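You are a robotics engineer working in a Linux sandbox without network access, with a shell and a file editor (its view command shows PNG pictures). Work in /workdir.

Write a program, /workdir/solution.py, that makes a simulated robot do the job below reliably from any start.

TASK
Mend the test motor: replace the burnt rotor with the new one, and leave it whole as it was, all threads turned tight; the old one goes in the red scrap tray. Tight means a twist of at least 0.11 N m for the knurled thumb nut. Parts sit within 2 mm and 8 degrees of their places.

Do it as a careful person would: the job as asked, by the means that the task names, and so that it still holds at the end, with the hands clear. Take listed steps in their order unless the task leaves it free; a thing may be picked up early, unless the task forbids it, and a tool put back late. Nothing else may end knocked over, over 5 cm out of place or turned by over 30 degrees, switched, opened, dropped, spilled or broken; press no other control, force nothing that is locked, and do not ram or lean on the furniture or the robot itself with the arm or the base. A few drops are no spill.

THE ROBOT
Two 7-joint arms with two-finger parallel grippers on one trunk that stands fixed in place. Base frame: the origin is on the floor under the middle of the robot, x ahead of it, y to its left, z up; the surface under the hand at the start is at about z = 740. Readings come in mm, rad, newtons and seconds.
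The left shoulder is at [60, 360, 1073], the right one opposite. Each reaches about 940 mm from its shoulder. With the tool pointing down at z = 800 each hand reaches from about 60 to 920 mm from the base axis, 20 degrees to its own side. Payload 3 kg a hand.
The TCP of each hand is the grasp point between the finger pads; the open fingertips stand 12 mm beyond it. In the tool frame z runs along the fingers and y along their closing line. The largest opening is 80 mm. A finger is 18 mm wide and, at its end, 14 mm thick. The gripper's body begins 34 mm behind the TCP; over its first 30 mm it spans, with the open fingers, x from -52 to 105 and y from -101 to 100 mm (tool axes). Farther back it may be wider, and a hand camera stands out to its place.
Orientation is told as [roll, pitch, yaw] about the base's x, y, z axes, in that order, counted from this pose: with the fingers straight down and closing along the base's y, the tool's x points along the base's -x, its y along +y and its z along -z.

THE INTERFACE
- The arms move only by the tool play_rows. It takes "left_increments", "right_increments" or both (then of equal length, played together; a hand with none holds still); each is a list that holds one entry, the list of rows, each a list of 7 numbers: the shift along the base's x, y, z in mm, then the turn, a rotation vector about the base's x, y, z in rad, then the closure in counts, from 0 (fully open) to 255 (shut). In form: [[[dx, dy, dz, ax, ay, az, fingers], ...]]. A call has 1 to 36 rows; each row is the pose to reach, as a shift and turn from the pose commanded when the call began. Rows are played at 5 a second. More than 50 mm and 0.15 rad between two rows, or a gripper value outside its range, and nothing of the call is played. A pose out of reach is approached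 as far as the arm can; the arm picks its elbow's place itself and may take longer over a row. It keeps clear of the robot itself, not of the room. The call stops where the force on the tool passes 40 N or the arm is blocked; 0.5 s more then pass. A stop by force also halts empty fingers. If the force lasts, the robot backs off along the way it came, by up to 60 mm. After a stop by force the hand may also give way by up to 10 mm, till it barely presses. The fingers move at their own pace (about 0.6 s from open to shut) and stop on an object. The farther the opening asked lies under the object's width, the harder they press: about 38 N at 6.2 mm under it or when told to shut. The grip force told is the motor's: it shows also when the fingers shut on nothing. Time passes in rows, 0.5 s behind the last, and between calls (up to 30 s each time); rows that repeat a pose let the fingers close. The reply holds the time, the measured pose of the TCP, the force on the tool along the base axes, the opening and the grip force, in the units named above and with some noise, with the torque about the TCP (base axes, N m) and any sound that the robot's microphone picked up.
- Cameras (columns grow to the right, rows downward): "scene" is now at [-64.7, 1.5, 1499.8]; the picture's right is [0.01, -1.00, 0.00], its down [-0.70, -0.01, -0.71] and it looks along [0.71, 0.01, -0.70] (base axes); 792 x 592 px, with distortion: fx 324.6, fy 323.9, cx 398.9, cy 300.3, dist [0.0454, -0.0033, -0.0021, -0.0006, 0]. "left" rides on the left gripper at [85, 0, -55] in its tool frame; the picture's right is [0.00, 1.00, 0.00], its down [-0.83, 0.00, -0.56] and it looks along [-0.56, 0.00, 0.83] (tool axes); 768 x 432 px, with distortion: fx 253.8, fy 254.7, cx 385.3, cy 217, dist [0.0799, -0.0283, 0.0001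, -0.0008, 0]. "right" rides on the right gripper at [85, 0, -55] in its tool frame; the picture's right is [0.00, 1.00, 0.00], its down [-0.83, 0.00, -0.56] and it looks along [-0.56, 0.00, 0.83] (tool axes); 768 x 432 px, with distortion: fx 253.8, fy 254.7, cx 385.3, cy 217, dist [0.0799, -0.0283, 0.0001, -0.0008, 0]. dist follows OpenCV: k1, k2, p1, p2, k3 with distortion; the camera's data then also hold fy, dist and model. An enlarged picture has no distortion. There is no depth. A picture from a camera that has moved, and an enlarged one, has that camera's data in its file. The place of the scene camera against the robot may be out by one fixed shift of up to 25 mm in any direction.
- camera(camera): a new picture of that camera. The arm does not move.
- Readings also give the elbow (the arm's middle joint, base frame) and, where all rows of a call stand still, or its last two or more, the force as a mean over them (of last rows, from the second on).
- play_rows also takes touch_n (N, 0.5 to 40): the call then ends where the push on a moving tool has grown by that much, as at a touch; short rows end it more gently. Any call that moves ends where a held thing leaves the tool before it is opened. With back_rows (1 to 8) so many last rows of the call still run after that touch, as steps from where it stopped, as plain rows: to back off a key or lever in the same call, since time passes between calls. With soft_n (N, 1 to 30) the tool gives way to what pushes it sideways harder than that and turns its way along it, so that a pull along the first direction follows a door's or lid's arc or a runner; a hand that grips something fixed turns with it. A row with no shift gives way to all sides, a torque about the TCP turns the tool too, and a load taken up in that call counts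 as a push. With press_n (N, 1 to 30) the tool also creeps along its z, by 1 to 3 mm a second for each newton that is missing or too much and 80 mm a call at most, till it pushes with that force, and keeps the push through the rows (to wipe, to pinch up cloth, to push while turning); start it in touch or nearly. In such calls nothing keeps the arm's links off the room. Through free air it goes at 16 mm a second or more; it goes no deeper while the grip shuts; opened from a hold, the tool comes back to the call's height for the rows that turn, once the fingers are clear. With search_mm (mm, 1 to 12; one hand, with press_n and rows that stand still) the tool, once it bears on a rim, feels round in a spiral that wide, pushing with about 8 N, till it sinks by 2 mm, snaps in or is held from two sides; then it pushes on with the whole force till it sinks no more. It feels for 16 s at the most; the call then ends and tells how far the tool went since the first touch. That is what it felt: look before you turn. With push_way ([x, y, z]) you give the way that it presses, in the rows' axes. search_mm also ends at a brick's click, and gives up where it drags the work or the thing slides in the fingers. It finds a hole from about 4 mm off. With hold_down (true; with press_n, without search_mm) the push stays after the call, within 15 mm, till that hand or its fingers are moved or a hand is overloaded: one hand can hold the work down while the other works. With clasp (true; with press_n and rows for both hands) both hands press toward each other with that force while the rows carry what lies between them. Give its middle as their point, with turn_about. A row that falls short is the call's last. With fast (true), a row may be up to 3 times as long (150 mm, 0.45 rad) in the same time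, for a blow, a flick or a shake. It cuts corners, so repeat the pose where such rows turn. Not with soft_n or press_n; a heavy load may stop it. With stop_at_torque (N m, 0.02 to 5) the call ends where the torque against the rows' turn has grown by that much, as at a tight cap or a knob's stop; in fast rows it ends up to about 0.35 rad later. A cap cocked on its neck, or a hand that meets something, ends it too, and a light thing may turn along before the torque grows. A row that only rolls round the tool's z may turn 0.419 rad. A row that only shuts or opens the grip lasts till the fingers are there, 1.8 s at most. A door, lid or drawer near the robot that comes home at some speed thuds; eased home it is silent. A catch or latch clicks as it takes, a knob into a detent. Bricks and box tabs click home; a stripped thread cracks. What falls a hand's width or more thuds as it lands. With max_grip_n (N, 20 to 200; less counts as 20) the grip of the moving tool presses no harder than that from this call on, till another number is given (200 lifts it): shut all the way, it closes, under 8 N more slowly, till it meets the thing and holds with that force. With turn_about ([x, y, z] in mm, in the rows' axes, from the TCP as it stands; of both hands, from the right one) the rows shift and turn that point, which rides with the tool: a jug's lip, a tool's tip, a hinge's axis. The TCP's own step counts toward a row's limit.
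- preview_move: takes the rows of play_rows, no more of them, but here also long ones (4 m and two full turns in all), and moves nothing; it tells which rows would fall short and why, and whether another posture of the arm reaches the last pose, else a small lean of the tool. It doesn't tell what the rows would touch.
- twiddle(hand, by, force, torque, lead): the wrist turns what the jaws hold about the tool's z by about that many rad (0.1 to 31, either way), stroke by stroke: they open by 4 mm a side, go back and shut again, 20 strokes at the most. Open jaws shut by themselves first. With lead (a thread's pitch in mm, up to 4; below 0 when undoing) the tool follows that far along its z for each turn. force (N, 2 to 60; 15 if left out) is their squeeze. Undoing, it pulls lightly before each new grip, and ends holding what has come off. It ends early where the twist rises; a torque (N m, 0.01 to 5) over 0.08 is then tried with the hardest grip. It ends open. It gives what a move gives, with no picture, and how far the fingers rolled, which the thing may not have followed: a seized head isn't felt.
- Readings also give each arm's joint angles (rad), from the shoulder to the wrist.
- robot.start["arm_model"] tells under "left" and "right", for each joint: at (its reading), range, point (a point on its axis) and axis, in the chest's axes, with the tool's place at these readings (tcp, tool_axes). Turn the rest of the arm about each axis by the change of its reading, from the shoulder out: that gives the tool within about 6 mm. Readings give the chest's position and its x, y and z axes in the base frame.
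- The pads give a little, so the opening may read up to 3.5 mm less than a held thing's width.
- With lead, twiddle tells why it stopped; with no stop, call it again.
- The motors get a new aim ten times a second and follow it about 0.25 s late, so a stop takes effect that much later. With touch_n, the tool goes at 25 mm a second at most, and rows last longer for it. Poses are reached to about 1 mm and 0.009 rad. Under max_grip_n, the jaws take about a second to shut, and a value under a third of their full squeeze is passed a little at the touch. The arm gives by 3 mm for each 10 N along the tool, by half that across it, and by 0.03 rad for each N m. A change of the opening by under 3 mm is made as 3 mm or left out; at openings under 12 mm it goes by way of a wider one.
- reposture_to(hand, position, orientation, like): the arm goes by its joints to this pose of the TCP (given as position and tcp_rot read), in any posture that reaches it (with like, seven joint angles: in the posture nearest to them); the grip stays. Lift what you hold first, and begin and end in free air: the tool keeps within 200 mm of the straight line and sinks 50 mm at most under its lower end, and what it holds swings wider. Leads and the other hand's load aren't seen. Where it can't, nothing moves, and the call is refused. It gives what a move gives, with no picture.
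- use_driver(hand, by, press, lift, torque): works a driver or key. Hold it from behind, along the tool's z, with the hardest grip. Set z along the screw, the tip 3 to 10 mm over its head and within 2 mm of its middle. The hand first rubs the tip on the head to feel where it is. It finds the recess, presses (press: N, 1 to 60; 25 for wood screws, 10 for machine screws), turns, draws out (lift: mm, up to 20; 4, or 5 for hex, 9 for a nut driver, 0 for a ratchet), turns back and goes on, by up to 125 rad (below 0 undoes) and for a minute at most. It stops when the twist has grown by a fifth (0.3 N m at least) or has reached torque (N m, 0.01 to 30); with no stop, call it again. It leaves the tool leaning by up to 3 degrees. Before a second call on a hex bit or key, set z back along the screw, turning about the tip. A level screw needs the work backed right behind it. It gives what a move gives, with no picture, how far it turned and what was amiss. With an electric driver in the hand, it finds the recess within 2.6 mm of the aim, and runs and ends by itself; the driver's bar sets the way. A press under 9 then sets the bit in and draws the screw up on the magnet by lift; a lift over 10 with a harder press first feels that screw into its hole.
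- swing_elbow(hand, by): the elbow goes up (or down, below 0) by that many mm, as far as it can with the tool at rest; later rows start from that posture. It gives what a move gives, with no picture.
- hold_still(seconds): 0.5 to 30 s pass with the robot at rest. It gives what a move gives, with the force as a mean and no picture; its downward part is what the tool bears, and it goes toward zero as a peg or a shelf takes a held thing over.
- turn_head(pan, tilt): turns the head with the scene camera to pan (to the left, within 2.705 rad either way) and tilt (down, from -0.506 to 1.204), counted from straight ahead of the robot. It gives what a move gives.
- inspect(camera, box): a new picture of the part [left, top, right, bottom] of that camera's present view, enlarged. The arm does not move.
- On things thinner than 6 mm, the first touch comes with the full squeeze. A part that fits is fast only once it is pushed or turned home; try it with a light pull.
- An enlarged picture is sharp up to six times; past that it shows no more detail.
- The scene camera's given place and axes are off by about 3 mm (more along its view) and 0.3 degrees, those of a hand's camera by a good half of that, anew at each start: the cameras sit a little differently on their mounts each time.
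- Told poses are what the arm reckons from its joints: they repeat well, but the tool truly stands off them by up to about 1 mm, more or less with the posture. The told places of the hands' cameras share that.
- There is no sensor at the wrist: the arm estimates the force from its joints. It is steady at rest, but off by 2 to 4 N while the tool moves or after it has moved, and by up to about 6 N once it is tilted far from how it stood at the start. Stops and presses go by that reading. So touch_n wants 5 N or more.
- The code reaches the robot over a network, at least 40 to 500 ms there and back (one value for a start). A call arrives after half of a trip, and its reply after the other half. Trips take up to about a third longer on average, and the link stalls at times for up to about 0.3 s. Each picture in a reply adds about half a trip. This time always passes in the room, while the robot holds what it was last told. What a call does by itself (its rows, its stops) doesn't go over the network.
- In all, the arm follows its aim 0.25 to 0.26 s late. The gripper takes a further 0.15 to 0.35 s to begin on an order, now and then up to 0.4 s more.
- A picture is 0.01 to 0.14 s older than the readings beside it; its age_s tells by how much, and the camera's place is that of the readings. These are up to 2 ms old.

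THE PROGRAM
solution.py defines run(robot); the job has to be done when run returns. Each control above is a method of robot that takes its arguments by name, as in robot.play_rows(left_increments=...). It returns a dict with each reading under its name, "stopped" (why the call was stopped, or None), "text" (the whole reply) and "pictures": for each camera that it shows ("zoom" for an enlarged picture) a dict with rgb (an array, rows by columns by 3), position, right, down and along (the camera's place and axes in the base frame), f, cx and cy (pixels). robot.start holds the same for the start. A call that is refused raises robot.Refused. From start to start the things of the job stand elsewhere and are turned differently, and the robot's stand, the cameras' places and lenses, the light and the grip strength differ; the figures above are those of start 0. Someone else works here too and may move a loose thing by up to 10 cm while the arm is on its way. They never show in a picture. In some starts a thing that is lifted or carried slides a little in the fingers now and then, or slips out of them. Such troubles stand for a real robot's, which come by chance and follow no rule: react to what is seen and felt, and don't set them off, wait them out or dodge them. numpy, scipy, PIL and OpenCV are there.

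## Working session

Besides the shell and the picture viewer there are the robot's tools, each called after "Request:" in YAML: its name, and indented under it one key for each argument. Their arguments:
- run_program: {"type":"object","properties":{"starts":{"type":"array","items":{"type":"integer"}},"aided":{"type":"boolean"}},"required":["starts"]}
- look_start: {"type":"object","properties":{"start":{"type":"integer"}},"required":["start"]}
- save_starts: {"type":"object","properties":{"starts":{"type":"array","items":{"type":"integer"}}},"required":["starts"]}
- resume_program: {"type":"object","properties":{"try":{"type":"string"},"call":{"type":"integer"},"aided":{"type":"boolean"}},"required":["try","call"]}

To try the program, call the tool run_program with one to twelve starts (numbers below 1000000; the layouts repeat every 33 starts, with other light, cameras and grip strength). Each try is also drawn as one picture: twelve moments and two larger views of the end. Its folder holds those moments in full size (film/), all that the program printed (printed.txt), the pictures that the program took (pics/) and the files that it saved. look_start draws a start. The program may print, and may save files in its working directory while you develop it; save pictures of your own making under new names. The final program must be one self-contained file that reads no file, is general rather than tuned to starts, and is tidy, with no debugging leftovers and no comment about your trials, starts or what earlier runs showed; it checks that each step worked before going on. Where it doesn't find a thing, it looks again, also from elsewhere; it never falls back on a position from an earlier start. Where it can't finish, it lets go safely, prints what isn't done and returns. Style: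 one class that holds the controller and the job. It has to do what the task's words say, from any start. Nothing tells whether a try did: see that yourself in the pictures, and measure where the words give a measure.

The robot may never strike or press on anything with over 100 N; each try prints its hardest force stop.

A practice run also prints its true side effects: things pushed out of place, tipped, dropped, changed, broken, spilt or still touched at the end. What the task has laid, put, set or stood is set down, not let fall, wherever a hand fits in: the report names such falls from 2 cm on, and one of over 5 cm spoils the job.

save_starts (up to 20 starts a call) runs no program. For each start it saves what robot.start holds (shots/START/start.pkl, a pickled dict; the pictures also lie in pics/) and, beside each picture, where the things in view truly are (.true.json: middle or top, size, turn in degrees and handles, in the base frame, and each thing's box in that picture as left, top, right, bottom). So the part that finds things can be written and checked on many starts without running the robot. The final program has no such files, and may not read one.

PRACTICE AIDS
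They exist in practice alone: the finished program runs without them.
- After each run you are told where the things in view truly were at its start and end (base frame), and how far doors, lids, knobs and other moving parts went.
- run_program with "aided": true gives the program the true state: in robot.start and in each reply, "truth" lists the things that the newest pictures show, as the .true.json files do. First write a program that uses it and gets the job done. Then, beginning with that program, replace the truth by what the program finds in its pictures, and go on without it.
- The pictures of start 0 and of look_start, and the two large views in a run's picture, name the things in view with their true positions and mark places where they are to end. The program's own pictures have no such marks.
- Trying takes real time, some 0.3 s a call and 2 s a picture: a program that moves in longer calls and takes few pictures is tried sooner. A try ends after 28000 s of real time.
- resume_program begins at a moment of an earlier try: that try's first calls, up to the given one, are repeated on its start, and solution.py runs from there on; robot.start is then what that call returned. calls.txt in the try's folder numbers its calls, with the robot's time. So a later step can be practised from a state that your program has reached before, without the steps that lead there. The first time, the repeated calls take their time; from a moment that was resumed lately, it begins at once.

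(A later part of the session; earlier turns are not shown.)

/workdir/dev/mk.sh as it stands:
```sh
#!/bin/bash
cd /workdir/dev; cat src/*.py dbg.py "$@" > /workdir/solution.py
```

```bash
cd /workdir/dev; cat src/d_look.py
```

```text
    # ---- Looking

    def camera_model(self, hand):
        lens = optics(self.state["pictures"][hand])
        mount = compose(inverse(self.pose(hand)), (lens.place, lens.axes.T))
        return SimpleNamespace(lens=lens, told=mount, mount=mount, mat=None)

    def picture(self, hand, point=None, size=0.0):
        """A view from the hand's camera: all that it sees, or a field of that size round a point."""
        camera, load = self.cameras[hand], self.held[hand]
        if point is None:
            picture = self.robot.camera(camera=hand)["pictures"][hand]
        else:
            lens = mounted(camera.lens, compose(self.pose(hand), camera.mount))
            pixel, depth = project(lens, point)
            half = np.clip(lens.focal[1] * size / 2 / max(depth, 50), 36, lens.size[1] / 2)
            pixel = np.clip(pixel, half, lens.size - half)
            box = [*map(float, pixel - half), *map(float, pixel + half)]
            picture = self.robot.inspect(camera=hand, box=box)["pictures"]["zoom"]
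        view = optics(picture)
        view.tool = compose((view.place, view.axes.T), inverse(camera.told))
        view = mounted(view, compose(view.tool, camera.mount))
        view.own = [(finger_shape(self.width(hand)), *view.tool)]
        if load:
            view.own.append((SHAPES[load.name], *compose(view.tool, inverse(load.pose))))
        view.rgb = cv2.GaussianBlur(picture["rgb"].astype(np.float32), (0, 0), 0.8)
        if camera.mat is None:
            camera.mat = mat_tones(view)
        view.shares = colour_shares(view.rgb, camera.mat)
        return view

    def calibrate(self, hand):
        """Finds the true mount of a hand's camera from where it sees the pads."""
        view, shape = self.picture(hand, self.aim[hand][0], 60), pad_shape(self.width(hand))
        view.own, (p, R) = [], view.tool
        shifts = np.mgrid[-4:5:2, -4:5:2, -3:4:3].reshape(3, -1).T @ view.axes
        tool, quality = max((fit([view], [], shape, (p + shift, R), [3] * 3 + [0.003] * 3, 2.5) for shift in shifts),
                            key=lambda result: result[1])
        if quality > 0.25:
            self.cameras[hand].mount = compose(inverse(tool), (view.place, view.axes.T))

    def survey(self):
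        """A view of the bench from each hand."""
        for hand in sorted(HANDS, key=lambda hand: SIDE[hand] * self.aim[hand][0][1]):
            self.travel(hand, SURVEY_POSE[hand])
        views = []
        for hand, camera in self.cameras.items():
            view = self.picture(hand)
            if camera.mount is camera.told:
                self.calibrate(hand)
            views.append(mounted(view, compose(view.tool, camera.mount)))
        return views

    def lookout(self, point, height, views=()):
        """Takes a hand to where it sees the point from so high, and from a side that the views don't show."""
        poses = [backed((point, slanted(azimuth, tilt)), height / np.cos(tilt))
                 for tilt in (0, -0.35, 0.35, -0.7) for azimuth in np.arange(12) * np.pi / 6]
        eyes = compose(stacked(poses), self.cameras[self.working].mount)[0]
        fresh = np.min([np.full(len(eyes), 150)] + [np.linalg.norm(eyes - view.place, axis=1) for view in views], 0)
        worth = fresh / 30 + 8 * (cast(point + UP * 5, eyes - point, self.scene())[0] > 1) + 8 * unit(eyes - point)[:, 2]
        choices = []
        for hand in HANDS:
            marks, wrists = self.rate(hand, stacked(poses), 50)
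            gains = np.minimum(marks, 12) + worth + 2 * (hand == self.working) - np.abs(wrists - self.joints(hand)[6]) / 3
            choices += [(gains[number], hand, number) for number in np.flatnonzero(marks > 4)]
        if not choices:
            return None
        hand = max(choices)[1]
        self.take_turn(hand)
        self.travel(hand, *[poses[number] for _, which, number in sorted(choices, reverse=True) if which == hand])
        return hand

    def settled(self, name, pose):
        """The pose nearest to the given one in which a part lies flat on what is under it."""
        p, R = squared(name, pose)
        rest = max((rest for rest, _ in RESTS[kind(name)]), key=lambda rest: rest[2] @ R[2])
        R = turn(swing(R @ rest[2], UP)) @ R
        depth = cast(p + UP * 6, -UP[None], self.scene(name))[0][0]
        return raised((p, R), 6 - min(depth, p[2] + 6 - TABLE) + foot(SHAPES[name], R))

    def spot(self, name, views, near=AHEAD, within=600):
        """Poses near a place at which a thing may lie, each with how well it fits the views; the best first."""
        shape, scene, around = SHAPES[name], self.scene(name), self.obstacles(name)

        def allowed(p, R):
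            if name == "leaflet":
                return (np.abs(p[:, 0] - 600) < 150) & (np.abs(p[:, 1]) < 400) & (R[:, 0, 0] > 0.8)
            on_motor = name in SEATS and np.linalg.norm((p - self.things["motor"][0])[:, :2], axis=1) < 70
            return ((np.abs(p[:, :2] - (780, 0)) < (300, 540)).all(1) & ((p[:, 2] < TABLE + 55) | on_motor)
                    & (np.linalg.norm((p - near)[:, :2], axis=1) < within))

        def sunk(pose):
            pieces = placed(shape.boxes, *pose)
            return (point_gap(pieces[:, 0], around).min(1) < pieces[:, 1].min(1) - 5).any()

        if name not in SEATS:
            found = [fit(views, scene, shape, pose, (10, 10, 0.5, 0.003, 0.003, 0.2), np.clip(shape.radius / 8, 4, 20))
                     for pose in search(views, scene, shape, KEYS[name], [(TABLE, EYE)], allowed, 0)]
            return sorted(found, key=lambda result: -result[1])
        rests = [(TABLE + top + foot(shape, R), R) for R, _ in RESTS[kind(name)] for top in (0, 12, 70, 102)]
        poses = search(views, scene, shape, KEYS[name], rests, allowed, 0.5)
        if kind(name) != "bridge":
            poses += [(p, R @ DOWN) for p, R in poses]
        found = []
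        for pose in poses:
            loose, quality = fit(views, scene, shape, pose, (10, 10, 5, 0.15, 0.15, 0.2), 6)
            flat, flat_quality = fit(views, scene, shape, self.settled(name, loose), (10, 10, 0.5, 0.02, 0.02, 0.2), 4)
            propped = box_gap(placed(shape.boxes, *loose), self.obstacles(name, "table")).min() < 3
            pose, quality = (loose, quality - 0.05) if propped and quality - 0.05 > flat_quality else (flat, flat_quality)
            found.append((pose, quality / (1 + sunk(pose))))
        if allowed(self.seat(name)[0][None], None)[0]:
            found.append(fit(views, scene, shape, raised(self.seat(name), 3), (2, 2, 5, 0.1, 0.1, 0.05), 6))
        return sorted(found, key=lambda result: -result[1])

    def find(self, name, views):
        """Looks for a missing thing in the views, then in new ones from ever farther round its last place.
        What seems to be a part is looked at from close by before it is believed."""
        last, radius, checked = self.missing[name][0], SHAPES[name].radius, []
        for shift in [(0, 0)] * 4 + [(0, 220), (0, -220), (130, 0), (-90, 130), (-90, -130), (0, 400), (0, -400)]:
            found = self.spot(name, views[-3:]) if len(views) > 1 else []
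            if found and name in SEATS:
                place = max(found, key=lambda result: result[1] - np.linalg.norm(result[0][0] - last) / 2000
                            - sum(0.3 for old in checked if np.linalg.norm(result[0][0] - old) < radius))[0][0]
                checked.append(place)
                hand = self.lookout(place, 100, views[-2:])
                close = [self.picture(hand, place, 2 * radius + 50)] if hand else []
                found = self.spot(name, close + views[-2:], place, radius + 20)
            if found and found[0][1] > 0.4:
                return found[0][0]
            point = np.clip(last + (*shift, 0), (620, -420, TABLE), (900, 420, TABLE))
            hand = self.lookout(point, 200 if name in SEATS else 340, views)
            if hand:
                views.append(self.picture(hand))
        raise RuntimeError("the %s is nowhere to be seen" % name)

    def find_missing(self):
        views = [] if set(self.missing) <= set(SEATS) else self.survey()
        for name in list(self.missing):
            p, R = self.find(name, views)
            before = self.missing.pop(name)[1]
            if name in ("bridge", "whole") and np.trace(before.T @ R @ FLIP) > np.trace(before.T @ R):
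                R = R @ FLIP
            if name == "whole":
                self.things.update(base=(p, R), motor=(p, R))
                self.working = "left" if p[1] > 0 else "right"
                self.things.update({part: self.seat(part) for part in SEATS if part != "new rotor"})
            else:
                self.things[name] = squared(name, (p, R)) if name in SEATS else (p, R)

    def lose(self, name, pose, why="is not where it was"):
        self.things.pop(name, None)
        self.missing[name] = pose
        raise RuntimeError("the %s %s" % (name, why))

    def seat(self, name):
        return compose(self.things["motor"], (np.array(SEATS[name], float), EYE))

    def height(self, name):
        """How high a part stands over its seat; infinite unless it is on the motor and in line with the seat."""
        if name not in self.things:
            return np.inf
        p, R = compose(inverse(self.seat(name)), self.things[name])
        return p[2] if np.hypot(*p[:2]) < (9 if name in NUTS else 5) and R[2, 2] > 0.98 else np.inf

    def see_motor(self, view, *skip):
        """Fits the motor, which is a little loose on its base, and moves the parts on it along."""
        old = self.things["motor"]
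        parts = {name: compose(inverse(old), self.things[name]) for name in SEATS if self.height(name) < np.inf}
        sure = [name for name in parts if name not in skip]
        shape = solid(PIECES["motor"] + [piece for name in sure for piece in moved(PIECES[name], *parts[name])])
        guess = np.append(old[0][:2], TABLE), turn(swing(old[1][:, 2], UP)) @ old[1]
        pose, quality = fit([view], self.scene("motor", *sure), shape, guess, (2, 2, 1, 0.001, 0.001, 0.03))
        if quality > 0.25:
            self.things.update({name: compose(pose, at) for name, at in parts.items()}, motor=pose)

    def look(self, hand, name):
        """Sees where a part stands now, and returns how far that is from where it was thought to be."""
        before, shape = self.things[name], SHAPES[name]
        if self.height(name) < np.inf:
            view = self.picture(hand, raised(self.things["motor"], 90)[0], 115)
            self.see_motor(view, name)
            spread = (0.3, 0.3, 3, 0.01, 0.01, 0.01)
        else:
            view = self.picture(hand, before[0], 2 * shape.radius + 30)
            spread = (5, 5, 1, 0.04, 0.04, 0.2)
        pose, quality = fit([view], self.scene(name), shape, self.things[name], spread, 6)
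        if quality < 0.35:
            self.lose(name, before)
        self.things[name] = squared(name, pose)
        return np.linalg.norm(pose[0] - before[0]) + apart(pose, before)[1] * shape.radius

    def see_load(self, hand, view):
        """Sees how the held part sits in the fingers; returns whether it could be made out."""
        load = self.held[hand]
        shape, *guess = view.own.pop()
        pose, quality = fit([view], self.scene(), shape, guess, (1, 0.3, 2, 0.01, 0.08, 0.01), 6, view.tool[1])
        if quality > 0.3:
            load.pose = compose(inverse(pose), view.tool)
        view.own.append((shape, *compose(view.tool, inverse(load.pose))))
        return quality > 0.3

    def look_at_load(self, hand):
        load = self.held[hand]
        middle = compose(self.aim[hand], inverse(load.pose))[0]
        return self.see_load(hand, self.picture(hand, middle, 2 * SHAPES[load.name].radius + 30))
```

```bash
cd /workdir/dev; cat src/e_handle.py
```

```text
    # ---- Planning

    def holds(self, hand, name, poses, in_part, opening, wrist, least=0.0):
        """The ways for the tool to stand at a pose in a part's frame with the part at one of the poses, best first;
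        the wrist comes from the given angle. Where the top under the part is in the way, the tool stays higher."""
        same, taking = SAME[kind(name)], poses[0] is self.things.get(name)
        numbers = np.repeat(np.arange(len(poses)), len(same))
        p, R = stacked(poses)
        floors = p[:, 2] + (R[:, 2] @ SHAPES[name].ends.reshape(-1, 3).T).min(1)
        parts = p[numbers], (R[:, None] @ same).reshape(-1, 3, 3)
        p, R = compose(parts, in_part)
        rise = headroom_lacking(opening, p, R, floors[numbers])
        way = UP - R[:, :, 1] * R[:, 2:, 1] * taking
        shifts = way * (rise / np.maximum(way[:, 2], 0.1))[:, None]
        fit_for = np.flatnonzero((R[:, 2, 2] < -0.54) & (rise < (RISES[kind(name)] if taking else 12)))
        found = []
        for batch in (fit_for[i:i + 100] for i in range(0, len(fit_for), 100)):
            marks, wrists = self.rate_with_ways(hand, ((p + shifts)[batch], R[batch]), opening, name, least=least)
            for i, mark, angle in zip(batch, np.minimum(marks, 12), wrists):
                tool = p[i] + shifts[i], R[i]
                mark -= sum(5 for old in self.failed if np.linalg.norm(old[0] - tool[0]) + 40 * np.abs(old[1] - R[i]).max() < 12)
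                if mark > least:
                    cost = (rise[i] ** 2 / 20 + 3 * max(2 - mark, 0) + 3 * numbers[i] / len(poses)
                            + abs(angle - wrist) * (0.3 if taking else 0.8))
                    found.append(SimpleNamespace(tool=tool, shift=shifts[i], part=(parts[0][i], parts[1][i]),
                                                 number=numbers[i], mark=mark, cost=cost, wrist=angle))
            if any(hold.mark > 9 for hold in found):
                break
        return sorted(found, key=lambda hold: hold.cost - hold.mark)

    def picks(self, hand, name, grip, least=-3.0):
        """The holds for taking a part up. An upright nut is taken with the wrist ready to screw it on."""
        pose, wrist = self.things[name], self.joints(hand)[6]
        if grip is GRIPS["nut"][0]:
            wrist = self.wound_wrist(hand, 1)
        holds = self.holds(hand, name, [pose], grip.pose, grip.opening, wrist, least)
        if not np.allclose(grip.pose[1], grip.shut[1]):
            around = self.obstacles(name, "table")
            holds = [hold for hold in holds if box_gap(
                placed(SHAPES[name].boxes, *compose(hold.tool, inverse(grip.shut))), around).min() > least - 4]
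        return holds

    def plan(self, name, goals, grips):
        """The hand and the grip that serve best to take a part to one of the goals, and the mark of that pick."""
        best = SimpleNamespace(hand=None, grip=None, mark=-np.inf, worth=-np.inf)
        for grip in sorted(grips, key=lambda grip: grip.cost):
            for hand in sorted(HANDS, key=lambda hand: hand != self.working):
                cost = grip.cost + 2 * (hand != self.working)
                if 9 - cost < best.worth:
                    continue
                for pick in self.picks(hand, name, grip, max(best.worth + cost, -3))[:1]:
                    for put in self.holds(hand, name, goals, grip.shut, grip.width + 12, pick.wrist)[:1]:
                        worth = min(pick.mark, put.mark) - cost - pick.cost - put.cost / 2
                        if worth > best.worth:
                            best = SimpleNamespace(hand=hand, grip=grip, mark=pick.mark, worth=worth)
        return best

    def spots(self, name, hands, rest, in_part, start, choose):
        """Poses of a part on free places of the mat, near its start and the motor, where one of the hands has room
        for it, or (choosing the least mark) each of them."""
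        shape = SHAPES[name]
        grid = np.array([(x, y, TABLE) for x in range(600, 930, 30) for y in range(-480, 481, 30)])
        grid = grid[(point_gap(grid, self.obstacles("table", name)).min(1) > shape.radius + 30)
                    & (np.linalg.norm(grid - start, axis=1) > 40)]
        cost = np.linalg.norm(grid - start, axis=1) + np.linalg.norm(grid - self.things["motor"][0], axis=1) / 2
        if name != "new rotor" and "new rotor" in self.things:
            cost += 2 * np.maximum(180 - np.linalg.norm(grid - self.things["new rotor"][0], axis=1), 0)
        grid, found = grid[cost.argsort()] + UP * foot(shape, rest), []
        yaws = turn(np.outer(np.arange(12) * np.pi / 6, UP)) @ rest
        for i in range(0, len(grid), 8):
            poses = [(p, R) for p in grid[i:i + 8] for R in yaws]
            tools = compose(stacked(poses), in_part)
            tools = raised(tools, headroom_lacking(50, *tools)[:, None])
            marks = choose([self.rate_with_ways(hand, tools, 50, name, least=3)[0] for hand in hands], 0)
            found += [(mark, pose) for mark, pose in zip(marks, poses) if mark > 3]
            if sum(mark > 9 for mark, _ in found) >= 24:
                break
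        enough = min(max((mark for mark, _ in found), default=0) - 2, 9)
        return [pose for mark, pose in found if mark > enough][:36]

    def stages(self, name, teams, start):
        """Sets of poses in which to lay a part down, the handiest first: for each way in which it can lie those from
        which the teams of hands can take it on towards upright, and then any with room for a hand from above."""
        rests = [(rest, onward.pose) for rest, onward in RESTS[kind(name)]]
        for rest, in_part in rests + [(rest, (np.zeros(3), rest.T @ DOWN)) for rest, _ in rests]:
            for hands, choose in teams:
                spots = self.spots(name, hands, rest, in_part, start, choose)
                if spots:
                    yield spots

    def next_move(self, name, goals, grips):
        """The plan for taking a part to a goal, or else one for laying it handier, with the poses for that.
        It is laid for a hand that reaches the goal if that can be done, or else where it can be handed over."""
        moves = [(self.plan(name, goals, grips), None)]
        if moves[0][0].mark <= 2:
            able = [hand for hand in HANDS if any(self.holds(hand, name, goals, g.shut, g.opening, 0) for g in grips)]
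            teams = [(able or HANDS, np.max)] + [(HANDS, np.min)] * (len(able) == 1)
            teams += [([hand], np.max) for hand in HANDS if [hand] != able]
            grips = GRIPS[kind(name)]
            for spots in self.stages(name, teams, self.things[name][0]):
                moves.append((self.plan(name, leaned(name, spots), grips), spots))
                if moves[-1][0].mark > 2:
                    break
                if len(moves) == 2:
                    grips = [grip for grip in grips if any(self.picks(hand, name, grip) for hand in HANDS)]
        plan, spots = max(moves, key=lambda move: min(np.ceil(move[0].mark / 2), 2))
        if not plan.hand:
            self.lose(name, self.things[name], "lies where no hand can take it")
        return plan, spots

    # ---- Picking up and setting down

    def pick(self, hand, name, grip):
        """Picks a part up; returns False if it turned out to lie otherwise than planned for."""
        self.take_turn(hand)
        self.opening[hand] = grip.opening
        tools = [hold.tool for hold in self.picks(hand, name, grip)]
        try:
            self.travel(hand, *[backed(tool, 50) for tool in tools])
        except RuntimeError:
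            self.failed += tools[:6]
            raise
        if self.look(hand, name) > 6:
            return False
        hold = self.nearest_hold(hand, self.picks(hand, name, grip))
        if not hold:
            return False
        self.move(hand, backed(hold.tool, 30))
        if self.feel(hand, hold.tool, 5.0) > 3 or not self.shut(hand, grip):
            self.failed.append(hold.tool)
            self.release(hand, grip.opening)
            self.lose(name, self.things[name], "could not be gripped")
        lift = LIFTS[kind(name)][0] if self.height(name) < 25 else 30
        self.take_on(hand, name, grip, hold.tool[1].T @ (self.aim[hand][0] - hold.tool[0] + hold.shift) * [1, 0, 1])
        self.move(hand, raised(self.aim[hand], lift), 10.0)
        return True

    def nearest_hold(self, hand, holds):
        """The best of those holds for which the tool hardly has to turn."""
        turns = [np.linalg.norm(rotvec(hold.tool[1] @ self.aim[hand][1].T)) for hold in holds]
        near = [(hold.cost - hold.mark + 10 * angle, hold) for angle, hold in zip(turns, holds) if angle < 0.3]
        return min(near, key=lambda entry: entry[0])[1] if near else None

    def shut(self, hand, grip):
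        self.jaws(hand, 0)
        return abs(self.width(hand) - grip.width) < min(grip.width / 2, 4.5)

    def take_on(self, hand, name, grip, offset=np.zeros(3)):
        self.things.pop(name, None)
        self.laid.discard(name)
        self.held[hand] = SimpleNamespace(name=name, pose=compose(grip.shut, (offset, EYE)), width=grip.width)

    def release(self, hand, opening):
        """Opens the fingers and draws them back; from under a part that reaches over them, at first without rising."""
        load, self.held[hand] = self.held[hand], None
        self.jaws(hand, opening)
        p, R = self.aim[hand]
        if load and box_gap(placed(hand_boxes(opening), p + UP * 8, R),
                            placed(SHAPES[load.name].boxes, *self.things[load.name])).min() < 0:
            self.move(hand, (p - R[:, 2] * (30, 30, 0), R), 6.0)
        self.move(hand, backed(self.aim[hand], 50), 15.0)

    def take(self, name, goals, grips):
        """Picks a part up with one of the grips that suits a goal, and returns the hand."""
        for _ in range(8):
            plan, spots = self.next_move(name, goals, grips)
            if self.pick(plan.hand, name, plan.grip):
                if not spots:
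                    return plan.hand
                self.set_down(plan.hand, spots)
        raise RuntimeError("the %s can't be taken in hand" % name)

    def puts(self, hand, goals):
        load = self.held[hand]
        return self.holds(hand, load.name, goals, load.pose, load.width + 12, self.joints(hand)[6]) if goals else []

    def bring(self, hand, goals, height):
        """Carries the held part to so high over the best of the goals, and returns the hold for that."""
        self.take_turn(hand)
        holds = self.puts(hand, goals)
        return holds[self.travel(hand, *[raised(hold.tool, height) for hold in holds])]

    def set_down(self, hand, rests):
        """Sets the held part down by feel, so that it comes to lie in one of the poses, and looks at it."""
        load = self.held[hand]
        hold = self.bring(hand, leaned(load.name, rests), 30)
        self.look_at_load(hand)
        tool = raised(compose(hold.part, load.pose), hold.shift[2])
        self.move(hand, raised(tool, 12), 15.0)
        self.feel(hand, raised(tool, -1))
        self.things[load.name] = squared(load.name, rests[hold.number % len(rests)])
        self.laid.add(load.name)
        self.release(hand, load.width + 12)
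        self.look(hand, load.name)

    def put_aside(self, hand):
        """Sets the held part down on a free place, as upright as the grip allows."""
        load = self.held[hand]
        for spots in self.stages(load.name, [([hand], np.max)], self.aim[hand][0]):
            if self.puts(hand, leaned(load.name, spots)):
                return self.set_down(hand, spots)
        raise RuntimeError("there is no place to set the %s down" % load.name)

    # ---- Fitting parts

    def take_to_fit(self, name):
        return self.take(name, [self.seat(name)], [grip for grip in GRIPS[kind(name)] if grip.cost < 1])

    def line_up(self, hand, tool):
        """Looks at the held part and the motor on the way down; returns the tool's pose with the part seated."""
        load = self.held[hand]
        for lift in LIFTS[kind(load.name)]:
            self.move(hand, raised(tool, lift), 12.0)
            middle = compose(self.aim[hand], inverse(load.pose))[0]
            top = np.append(self.seat(load.name)[0][:2], TABLE + 85)
            view = self.picture(hand, (middle + top) / 2, abs(middle - top)[2] + 2 * SHAPES[load.name].radius + 20)
            if not self.see_load(hand, view):
                raise RuntimeError("the %s has shifted in the fingers" % load.name)
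            self.see_motor(view)
            p, R = self.seat(load.name)
            axes = tool[1] @ load.pose[1].T
            if kind(load.name) == "nut":
                askew = np.hypot(*load.pose[0][:2]) > 2.5 or abs(axes[2, 2]) < 0.992
                tool = compose((p, axes), load.pose)
            else:
                tool = compose((p, R if load.name == "bridge" else turn(swing(axes[:, 2], UP)) @ axes), load.pose)
                askew = self.rate(hand, stacked([tool]), load.width + 8)[0][0] < 0
            if askew:
                raise RuntimeError("the %s sits askew in the fingers" % load.name)
        self.move(hand, raised(tool, lift), 12.0)
        return tool

    def press(self, hand, tool, force):
        """Presses the held part down; if it stays well over the pose, feels round for the way in."""
        self.rows(hand, [self.row(hand)] * 10, press_n=force, push_way=[0, 0, -1])
        if self.pose(hand)[0][2] > tool[0][2] + 3:
            self.rows(hand, [self.row(hand)] * 3, press_n=force, push_way=[0, 0, -1], search_mm=3)

    def install(self, name):
        """Puts the rotor or the bridge in its seat."""
        if self.height(name) > 1.5:
            hand = self.take_to_fit(name)
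            load = self.held[hand]
            tool = self.line_up(hand, self.bring(hand, [self.seat(name)], LIFTS[kind(name)][0]).tool)
            if self.feel(hand, raised(tool, 3)) > 3 or name == "bridge":
                self.press(hand, raised(tool, 1), 8)
            self.things[name] = self.seat(name)
            self.release(hand, load.width + 12)
            self.look(hand, name)
        if self.height(name) > 1.5:
            raise RuntimeError("the %s has not gone home" % name)

    def clear_away(self, name):
        """Gets a part off the motor and its base, and out of the tray."""
        if np.linalg.norm((self.things[name][0] - self.things["base"][0])[:2]) < 70 or self.in_tray(name):
            spots = next(self.stages(name, [(HANDS, np.max)], self.things[name][0]))
            self.put_aside(self.take(name, leaned(name, spots), GRIPS[kind(name)]))

    def in_tray(self, name):
        return (np.abs(compose(inverse(self.things["tray"]), self.things[name])[0]) < (60, 75, 35)).all()

    def tray_poses(self, name):
        return [compose(self.things["tray"], (level(yaw) * 6 + UP * (3 + foot(SHAPES[name], LYING)), turn(UP * yaw) @ LYING))
                for yaw in np.arange(12) * np.pi / 6]

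    def scrap(self, name):
        """Lays a part in the tray; one that has only fallen in is laid anew, if it can be gripped."""
        goals, grips = leaned(name, self.tray_poses(name)), GRIPS[kind(name)]
        if self.in_tray(name) and (name in self.laid or self.plan(name, goals, grips).mark <= 2):
            return
        hand = self.take(name, goals, grips)
        self.bring(hand, goals, 70)
        old = self.things["tray"]
        pose, quality = fit([self.picture(hand)], self.scene("tray"), SHAPES["tray"], old, (5, 5, 0.5, 0.003, 0.003, 0.1), 8)
        if quality < 0.25:
            self.lose("tray", old)
        self.things["tray"] = pose
        self.set_down(hand, self.tray_poses(name))
        if not self.in_tray(name):
            raise RuntimeError("the %s is not in the tray" % name)

    # ---- The nuts

    def wound_wrist(self, hand, way):
        """The wrist's angle at the start of a stroke; way 1 tightens and -1 undoes."""
        arm = self.arms[hand]
        return arm["middle"] - way * STROKE / 2 * np.sign(arm["axis"][6] @ arm["tool"][:, 2])

    def wound(self, hand, name, way):
        """The tool's pose at the start of a stroke."""
        p = raised(self.seat(name), TURNING)[0]
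        q = self.postures(hand, p[None], DOWN[None])[0][0]
        return p, upright((self.wound_wrist(hand, way) - q[6]) * self.miss(hand, q, p, DOWN)[1][6, 5])

    def straddle(self, name, way):
        """Sets a hand's open fingers round a nut that is on its stud, and returns the hand."""
        hand = self.plan(name, [self.things[name]], GRIPS["nut"][:1]).hand
        if not hand:
            raise RuntimeError("no hand reaches the %s" % name)
        self.take_turn(hand)
        self.opening[hand] = 27
        self.travel(hand, raised(self.wound(hand, name, way), 45))
        self.look(hand, name)
        tool = raised(self.wound(hand, name, way), max(way * LEAD, 0))
        self.move(hand, raised(tool, 15))
        if self.feel(hand, tool) > 3:
            self.release(hand, 27)
            self.lose(name, self.things[name], "could not be gripped")
        return hand

    @staticmethod
    def screw_rows(angle, axis, pivot=np.zeros(3)):
        """The shifts and turns that follow the thread by an angle about a point so far from the TCP."""
        spins = np.outer(np.linspace(0, angle, int(abs(angle) / 0.405) + 2), axis)
        return pivot - turn(spins) @ pivot + spins * LEAD / STROKE, spins

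    def twist(self, hand, name, angle, pivot=np.zeros(3), **options):
        """Shuts the fingers on a nut and turns it."""
        self.opening[hand] = 0
        rows = [self.row(hand, *row) for row in zip(*self.screw_rows(angle, self.aim[hand][1][:, 2], pivot))]
        if self.rows(hand, rows + rows[-1:] * 3, **options) or abs(self.width(hand) - GRIPS["nut"][0].width) > 4.5:
            self.release(hand, 27)
            raise RuntimeError("the %s could not be turned" % name)
        self.turned[name] = np.clip(self.turned[name] + angle, 0, TURNS + 4)

    def stroke(self, hand, name, angle):
        """Turns a nut, lets go and turns back a little higher; returns the twist with which the nut held against it."""
        self.twist(hand, name, angle)
        loaded = self.state[hand + "_wrist_torque"][2]
        self.opening[hand] = 27
        self.rows(hand, [self.row(hand)] * 3)
        twist = loaded - self.state[hand + "_wrist_torque"][2]
        shifts, spins = self.screw_rows(-angle, self.aim[hand][1][:, 2])
        rows = [self.row(hand, shift + UP * 3, spin) for shift, spin in zip(shifts, spins)]
        if self.rows(hand, rows + [self.row(hand, shifts[-1], spins[-1])]):
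            self.release(hand, 27)
            raise RuntimeError("the fingers have caught on something by the %s" % name)
        return twist

    def tighten(self, hand, name):
        """Turns a nut down by long strokes, then by short ones until the fingers slip on it.
        The twist is read with some scatter: returns whether it was tight three times at the thread's end."""
        tight = 0
        for number in range(45):
            angle = np.clip(TURNS - 2.5 - self.turned[name], 1.2 - 0.13 * (number % 4), STROKE)
            tight += self.stroke(hand, name, angle) > TIGHT and self.turned[name] > TURNS - 0.5
            if tight >= 3 and self.turned[name] > TURNS + 3.5:
                return True
        return False

    def unscrew(self, name):
        if self.height(name) == np.inf:
            self.turned[name] = 0.0
            return self.clear_away(name)
        hand = self.straddle(name, -1)
        for _ in range(int(min(self.turned[name], TURNS) / STROKE)):
            self.stroke(hand, name, -STROKE)
        self.move(hand, raised(self.aim[hand], 1.5))
        stopped = self.call("twiddle", hand=hand, by=-31, lead=-PITCH, force=30)
        self.reset_aim(hand)
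        if "come off" not in (stopped or ""):
            self.release(hand, 27)
            raise RuntimeError("the %s has not come off" % name)
        self.opening[hand] = self.turned[name] = 0.0
        self.take_on(hand, name, GRIPS["nut"][0])
        self.move(hand, raised(self.aim[hand], 15), 10.0)
        self.put_aside(hand)

    def start_thread(self, name):
        """Sets a nut on its stud and gives it the first turn under a light push."""
        hand = self.take_to_fit(name)
        load = self.held[hand]
        tool = raised(self.wound(hand, name, 1), load.pose[0][2] - TURNING)
        self.travel(hand, raised(tool, LIFTS["nut"][0]))
        tool = self.line_up(hand, tool)
        self.press(hand, raised(tool, THREAD), 5)
        self.held[hand], self.things[name], self.turned[name] = None, raised(self.seat(name), THREAD - LEAD), 0.0
        self.twist(hand, name, STROKE, tool[1] @ inverse(load.pose)[0] * [1, 1, 0], press_n=5)
        self.move(hand, raised(self.aim[hand], 1.5))
        self.release(hand, 27)

    def screw_on(self, name):
        if self.height(name) > THREAD + 3:
            self.start_thread(name)
        hand = self.straddle(name, 1)
        tight = self.tighten(hand, name)
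        self.things[name] = self.seat(name)
        self.release(hand, 27)
        self.look(hand, name)
        if self.height(name) > 3:
            self.unscrew(name)
        if self.height(name) > 3 or not tight:
            raise RuntimeError("the %s is not tight on the bridge" % name)

    # ---- The job

    def tidy_up(self):
        """Gets ready for a step: everything is found and the hands are empty."""
        for hand in HANDS:
            if not self.held[hand] and self.opening[hand] < 20:
                self.jaws(hand, max(self.width(hand) + 12, 30))
        self.find_missing()
        for hand in HANDS:
            if self.held[hand]:
                self.put_aside(hand)

    def attempt(self, action, *arguments):
        try:
            action(*arguments)
            return True
        except (RuntimeError, self.robot.Refused) as fault:
            print("Trouble:", fault)
            return False

    def withdraw(self, hand):
        if self.held[hand]:
            self.attempt(self.put_aside, hand)
        self.travel(hand, REST_POSE[hand])

    def mend(self):
        steps = [("take off", self.unscrew, nut) for nut in NUTS]
        steps += [("take off", self.clear_away, "bridge"), ("scrap", self.scrap, "burnt rotor"),
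                  ("put in", self.install, "new rotor"), ("put on", self.install, "bridge")]
        steps += [("tighten", self.screw_on, nut) for nut in NUTS]
        for hand in HANDS:
            self.attempt(self.move, hand, raised(self.aim[hand], max(SURVEY_POSE[hand][0][2] - self.aim[hand][0][2], 0)))
        faults = 0
        while steps and faults < 6:
            if self.attempt(self.tidy_up) and self.attempt(*steps[0][1:]):
                steps, faults = steps[1:], 0
            else:
                faults += 1
        for hand in sorted(HANDS, key=lambda hand: hand != self.working):
            self.attempt(self.withdraw, hand)
        if steps:
            print("Not done:", ", ".join("%s the %s" % (deed, name) for deed, _, name in steps))
        else:
            print("The motor is mended.")


def run(robot):
    MotorRepair(robot).mend()
```

```bash
cd /workdir/dev; cp -r src bak/src_028; ./mk.sh; python -c "import ast;ast.parse(open('/workdir/solution.py').read())"; cat dbg.py | head -80; cat lg.sh
```

```text
# ======== DEBUG WRAPPER (not part of the final program) ========
import pickle, time, inspect as _insp
np.set_printoptions(precision=2, suppress=True, linewidth=200)
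_LOG = open('log.txt', 'w', buffering=1)
_S = SimpleNamespace(t=0.0, truth={}, nfit=0, ncall=0, npic=0, rgb=None)
def log(*a): print(*a, file=_LOG)
class _Rob:
    def __init__(s, robot): s.r = robot; s.start = robot.start; s.Refused = robot.Refused
    def __getattr__(s, control):
        def f(**k):
            try: l = getattr(s.r, control)(**k)
            except s.r.Refused as e: log('  REFUSED', control, e); raise
            _S.ncall += 1
            if control in ('camera', 'inspect'):
                _S.npic += 1; _S.truth = [t for t in l.get('truth', []) if 'centre' in t]
                _S.rgb = list(l['pictures'].values())[0]['rgb']
                return l
            _S.t = l['t']
            with open('log.pkl', 'ab') as g: pickle.dump((_S.ncall, control, k, {a: b for a, b in l.items() if a != 'pictures'}), g)
            h = k.get('hand') or ('left' if 'left_increments' in k else 'right')
            ex = [x[:170] for x in l['text'].split('\n') if not x.startswith(('left_', 'right_', 't:', 'chest', 'head', 'stops so far')) and 'joints allow' not in x]
            who = [fr.function for fr in _insp.stack(0)[2:8] if fr.function not in ('rows', 'play', 'move', 'attempt', 'mend', 'run', 'f', '<module>')][:2]
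            n = len(k[h + '_increments'][0]) if h + '_increments' in k else control
            log('  #%d %.1f %s %s %s' % (_S.ncall, l['t'], '<'.join(who), h[0], n), l[h + '_position'], l[h + '_tcp_rot'], 'F', l[h + '_wrist_force'], 'w', l[h + '_gripper_width'], l[h + '_gripper_force'], 'q2', l[h + '_joint angles'][2], 'q6', l[h + '_joint angles'][6], ex or '')
            return l
        return f
_fit = fit
_TN = {'whole': 'motor frame', 'motor': 'motor frame', 'tray': 'red scrap tray', 'holder': 'rotor holder', 'bridge': 'bearing bridge', 'left nut': 'knurled thumb nut', 'right nut': 'knurled thumb nut'}
_TC = {'rotor': 6.1, 'bridge': -14.5, 'nut': 0, 'motor': 58, 'whole': 58, 'tray': 20, 'holder': 8}
def fit(views, scene, shape, pose, spread, reach=4.0, axes=EYE):
    res, q = _fit(views, scene, shape, pose, spread, reach, axes)
    name = next((n for n in SHAPES if SHAPES[n] is shape), 'motor' if shape.radius > 60 else 'pads')
    if name == 'pads': return res, q
    _S.nfit += 1
    c = res[0] + res[1][:, 2] * _TC.get(kind(name), 0)
    T = [t for t in _S.truth if t['name'] == _TN.get(name, name)]
    T = min(T, key=lambda t: np.linalg.norm(t['centre'] - c)) if T else None
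    log('  fit%d %s %s q %.2f' % (_S.nfit, _insp.stack(0)[1].function, name, q), 'at', res[0].round(1), 'z', res[1][:, 2], 'moved', (res[0] - pose[0]).round(1), rotvec(res[1] @ pose[1].T).round(3),
        *(('ERR', (c - T['centre']).round(1), 'tilt', T.get('tilt')) if T else ()))
    def lite(sc): return [(next((n for n in SHAPES if SHAPES[n] is s), s), p, R) for s, p, R in sc]
    vs = [{**{k: v for k, v in vars(w).items() if k not in ('rgb', 'shares')}} for w in views]
    with open('fits.pkl', 'ab') as g:
        pickle.dump(dict(n=_S.nfit, name=name, who=_insp.stack(0)[1].function, views=vs, scene=lite(scene), shape=lite([(shape, 0, 0)])[0][0], pose=pose, spread=spread, reach=reach, axes=axes, res=res, q=q, truth=T, t=_S.t), g)
    return res, q
class Dbg(MotorRepair):
    def picture(self, hand, point=None, size=0.0):
        v = super().picture(hand, point, size)
        v.file = 'v%03d.png' % _S.npic; v.mat = self.cameras[hand].mat; v.hand = hand
        cv2.imwrite(v.file, _S.rgb[:, :, ::-1]); log('  #%d pic %s' % (_S.ncall, v.file))
        return v
    def attempt(self, action, *a):
        if action.__name__ not in ('tidy_up', 'move'): log('== %.1f' % _S.t, action.__name__, *a, 'cpu %.0f' % time.process_time())
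        try:
            action(*a); return True
        except (RuntimeError, self.robot.Refused) as fault:
            print('Trouble at %.0f:' % _S.t, fault); log('!! TROUBLE', fault); return False
    def stroke(self, hand, name, angle):
        t = super().stroke(hand, name, angle); log('  twist %.2f after %.1f sum %.1f' % (t, angle, self.turned[name])); return t
    def calibrate(self, hand):
        super().calibrate(hand); c = self.cameras[hand]; log('  mount', hand, c.mount[0] - c.told[0])
    def pick(self, hand, name, grip):
        log(' pick', hand, name, 'cost %.1f' % grip.cost, grip.pose[0], grip.pose[1][:, 2]); return super().pick(hand, name, grip)
def run(robot):
    try: Dbg(_Rob(robot)).mend()
    finally: print('sim t', _S.t, 'calls', _S.ncall, 'pics', _S.npic, 'cpu %.0f' % time.process_time())
#!/bin/bash
# lg.sh RUN from to : log lines between sim times, strokes left out
d=$(ls -d /workdir/runs/*$1 | tail -1)
awk -v a=${2:-0} -v b=${3:-9999} '/^  #[0-9]+ [0-9]/{t=$2} /^==/{t=$2} t>=a&&t<=b' $d/log.txt | grep -v ' pic v' | grep -v "${4:-stroke<}" | sed -e 's/right hand out of reach, approached as far as the arm can/OOR/;s/left hand out of reach, approached as far as the arm can/OOR/;s/ q2 / /;s/ q6 / /;s/, /,/g;s/  */ /g' | cut -c1-${W:-190}
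```

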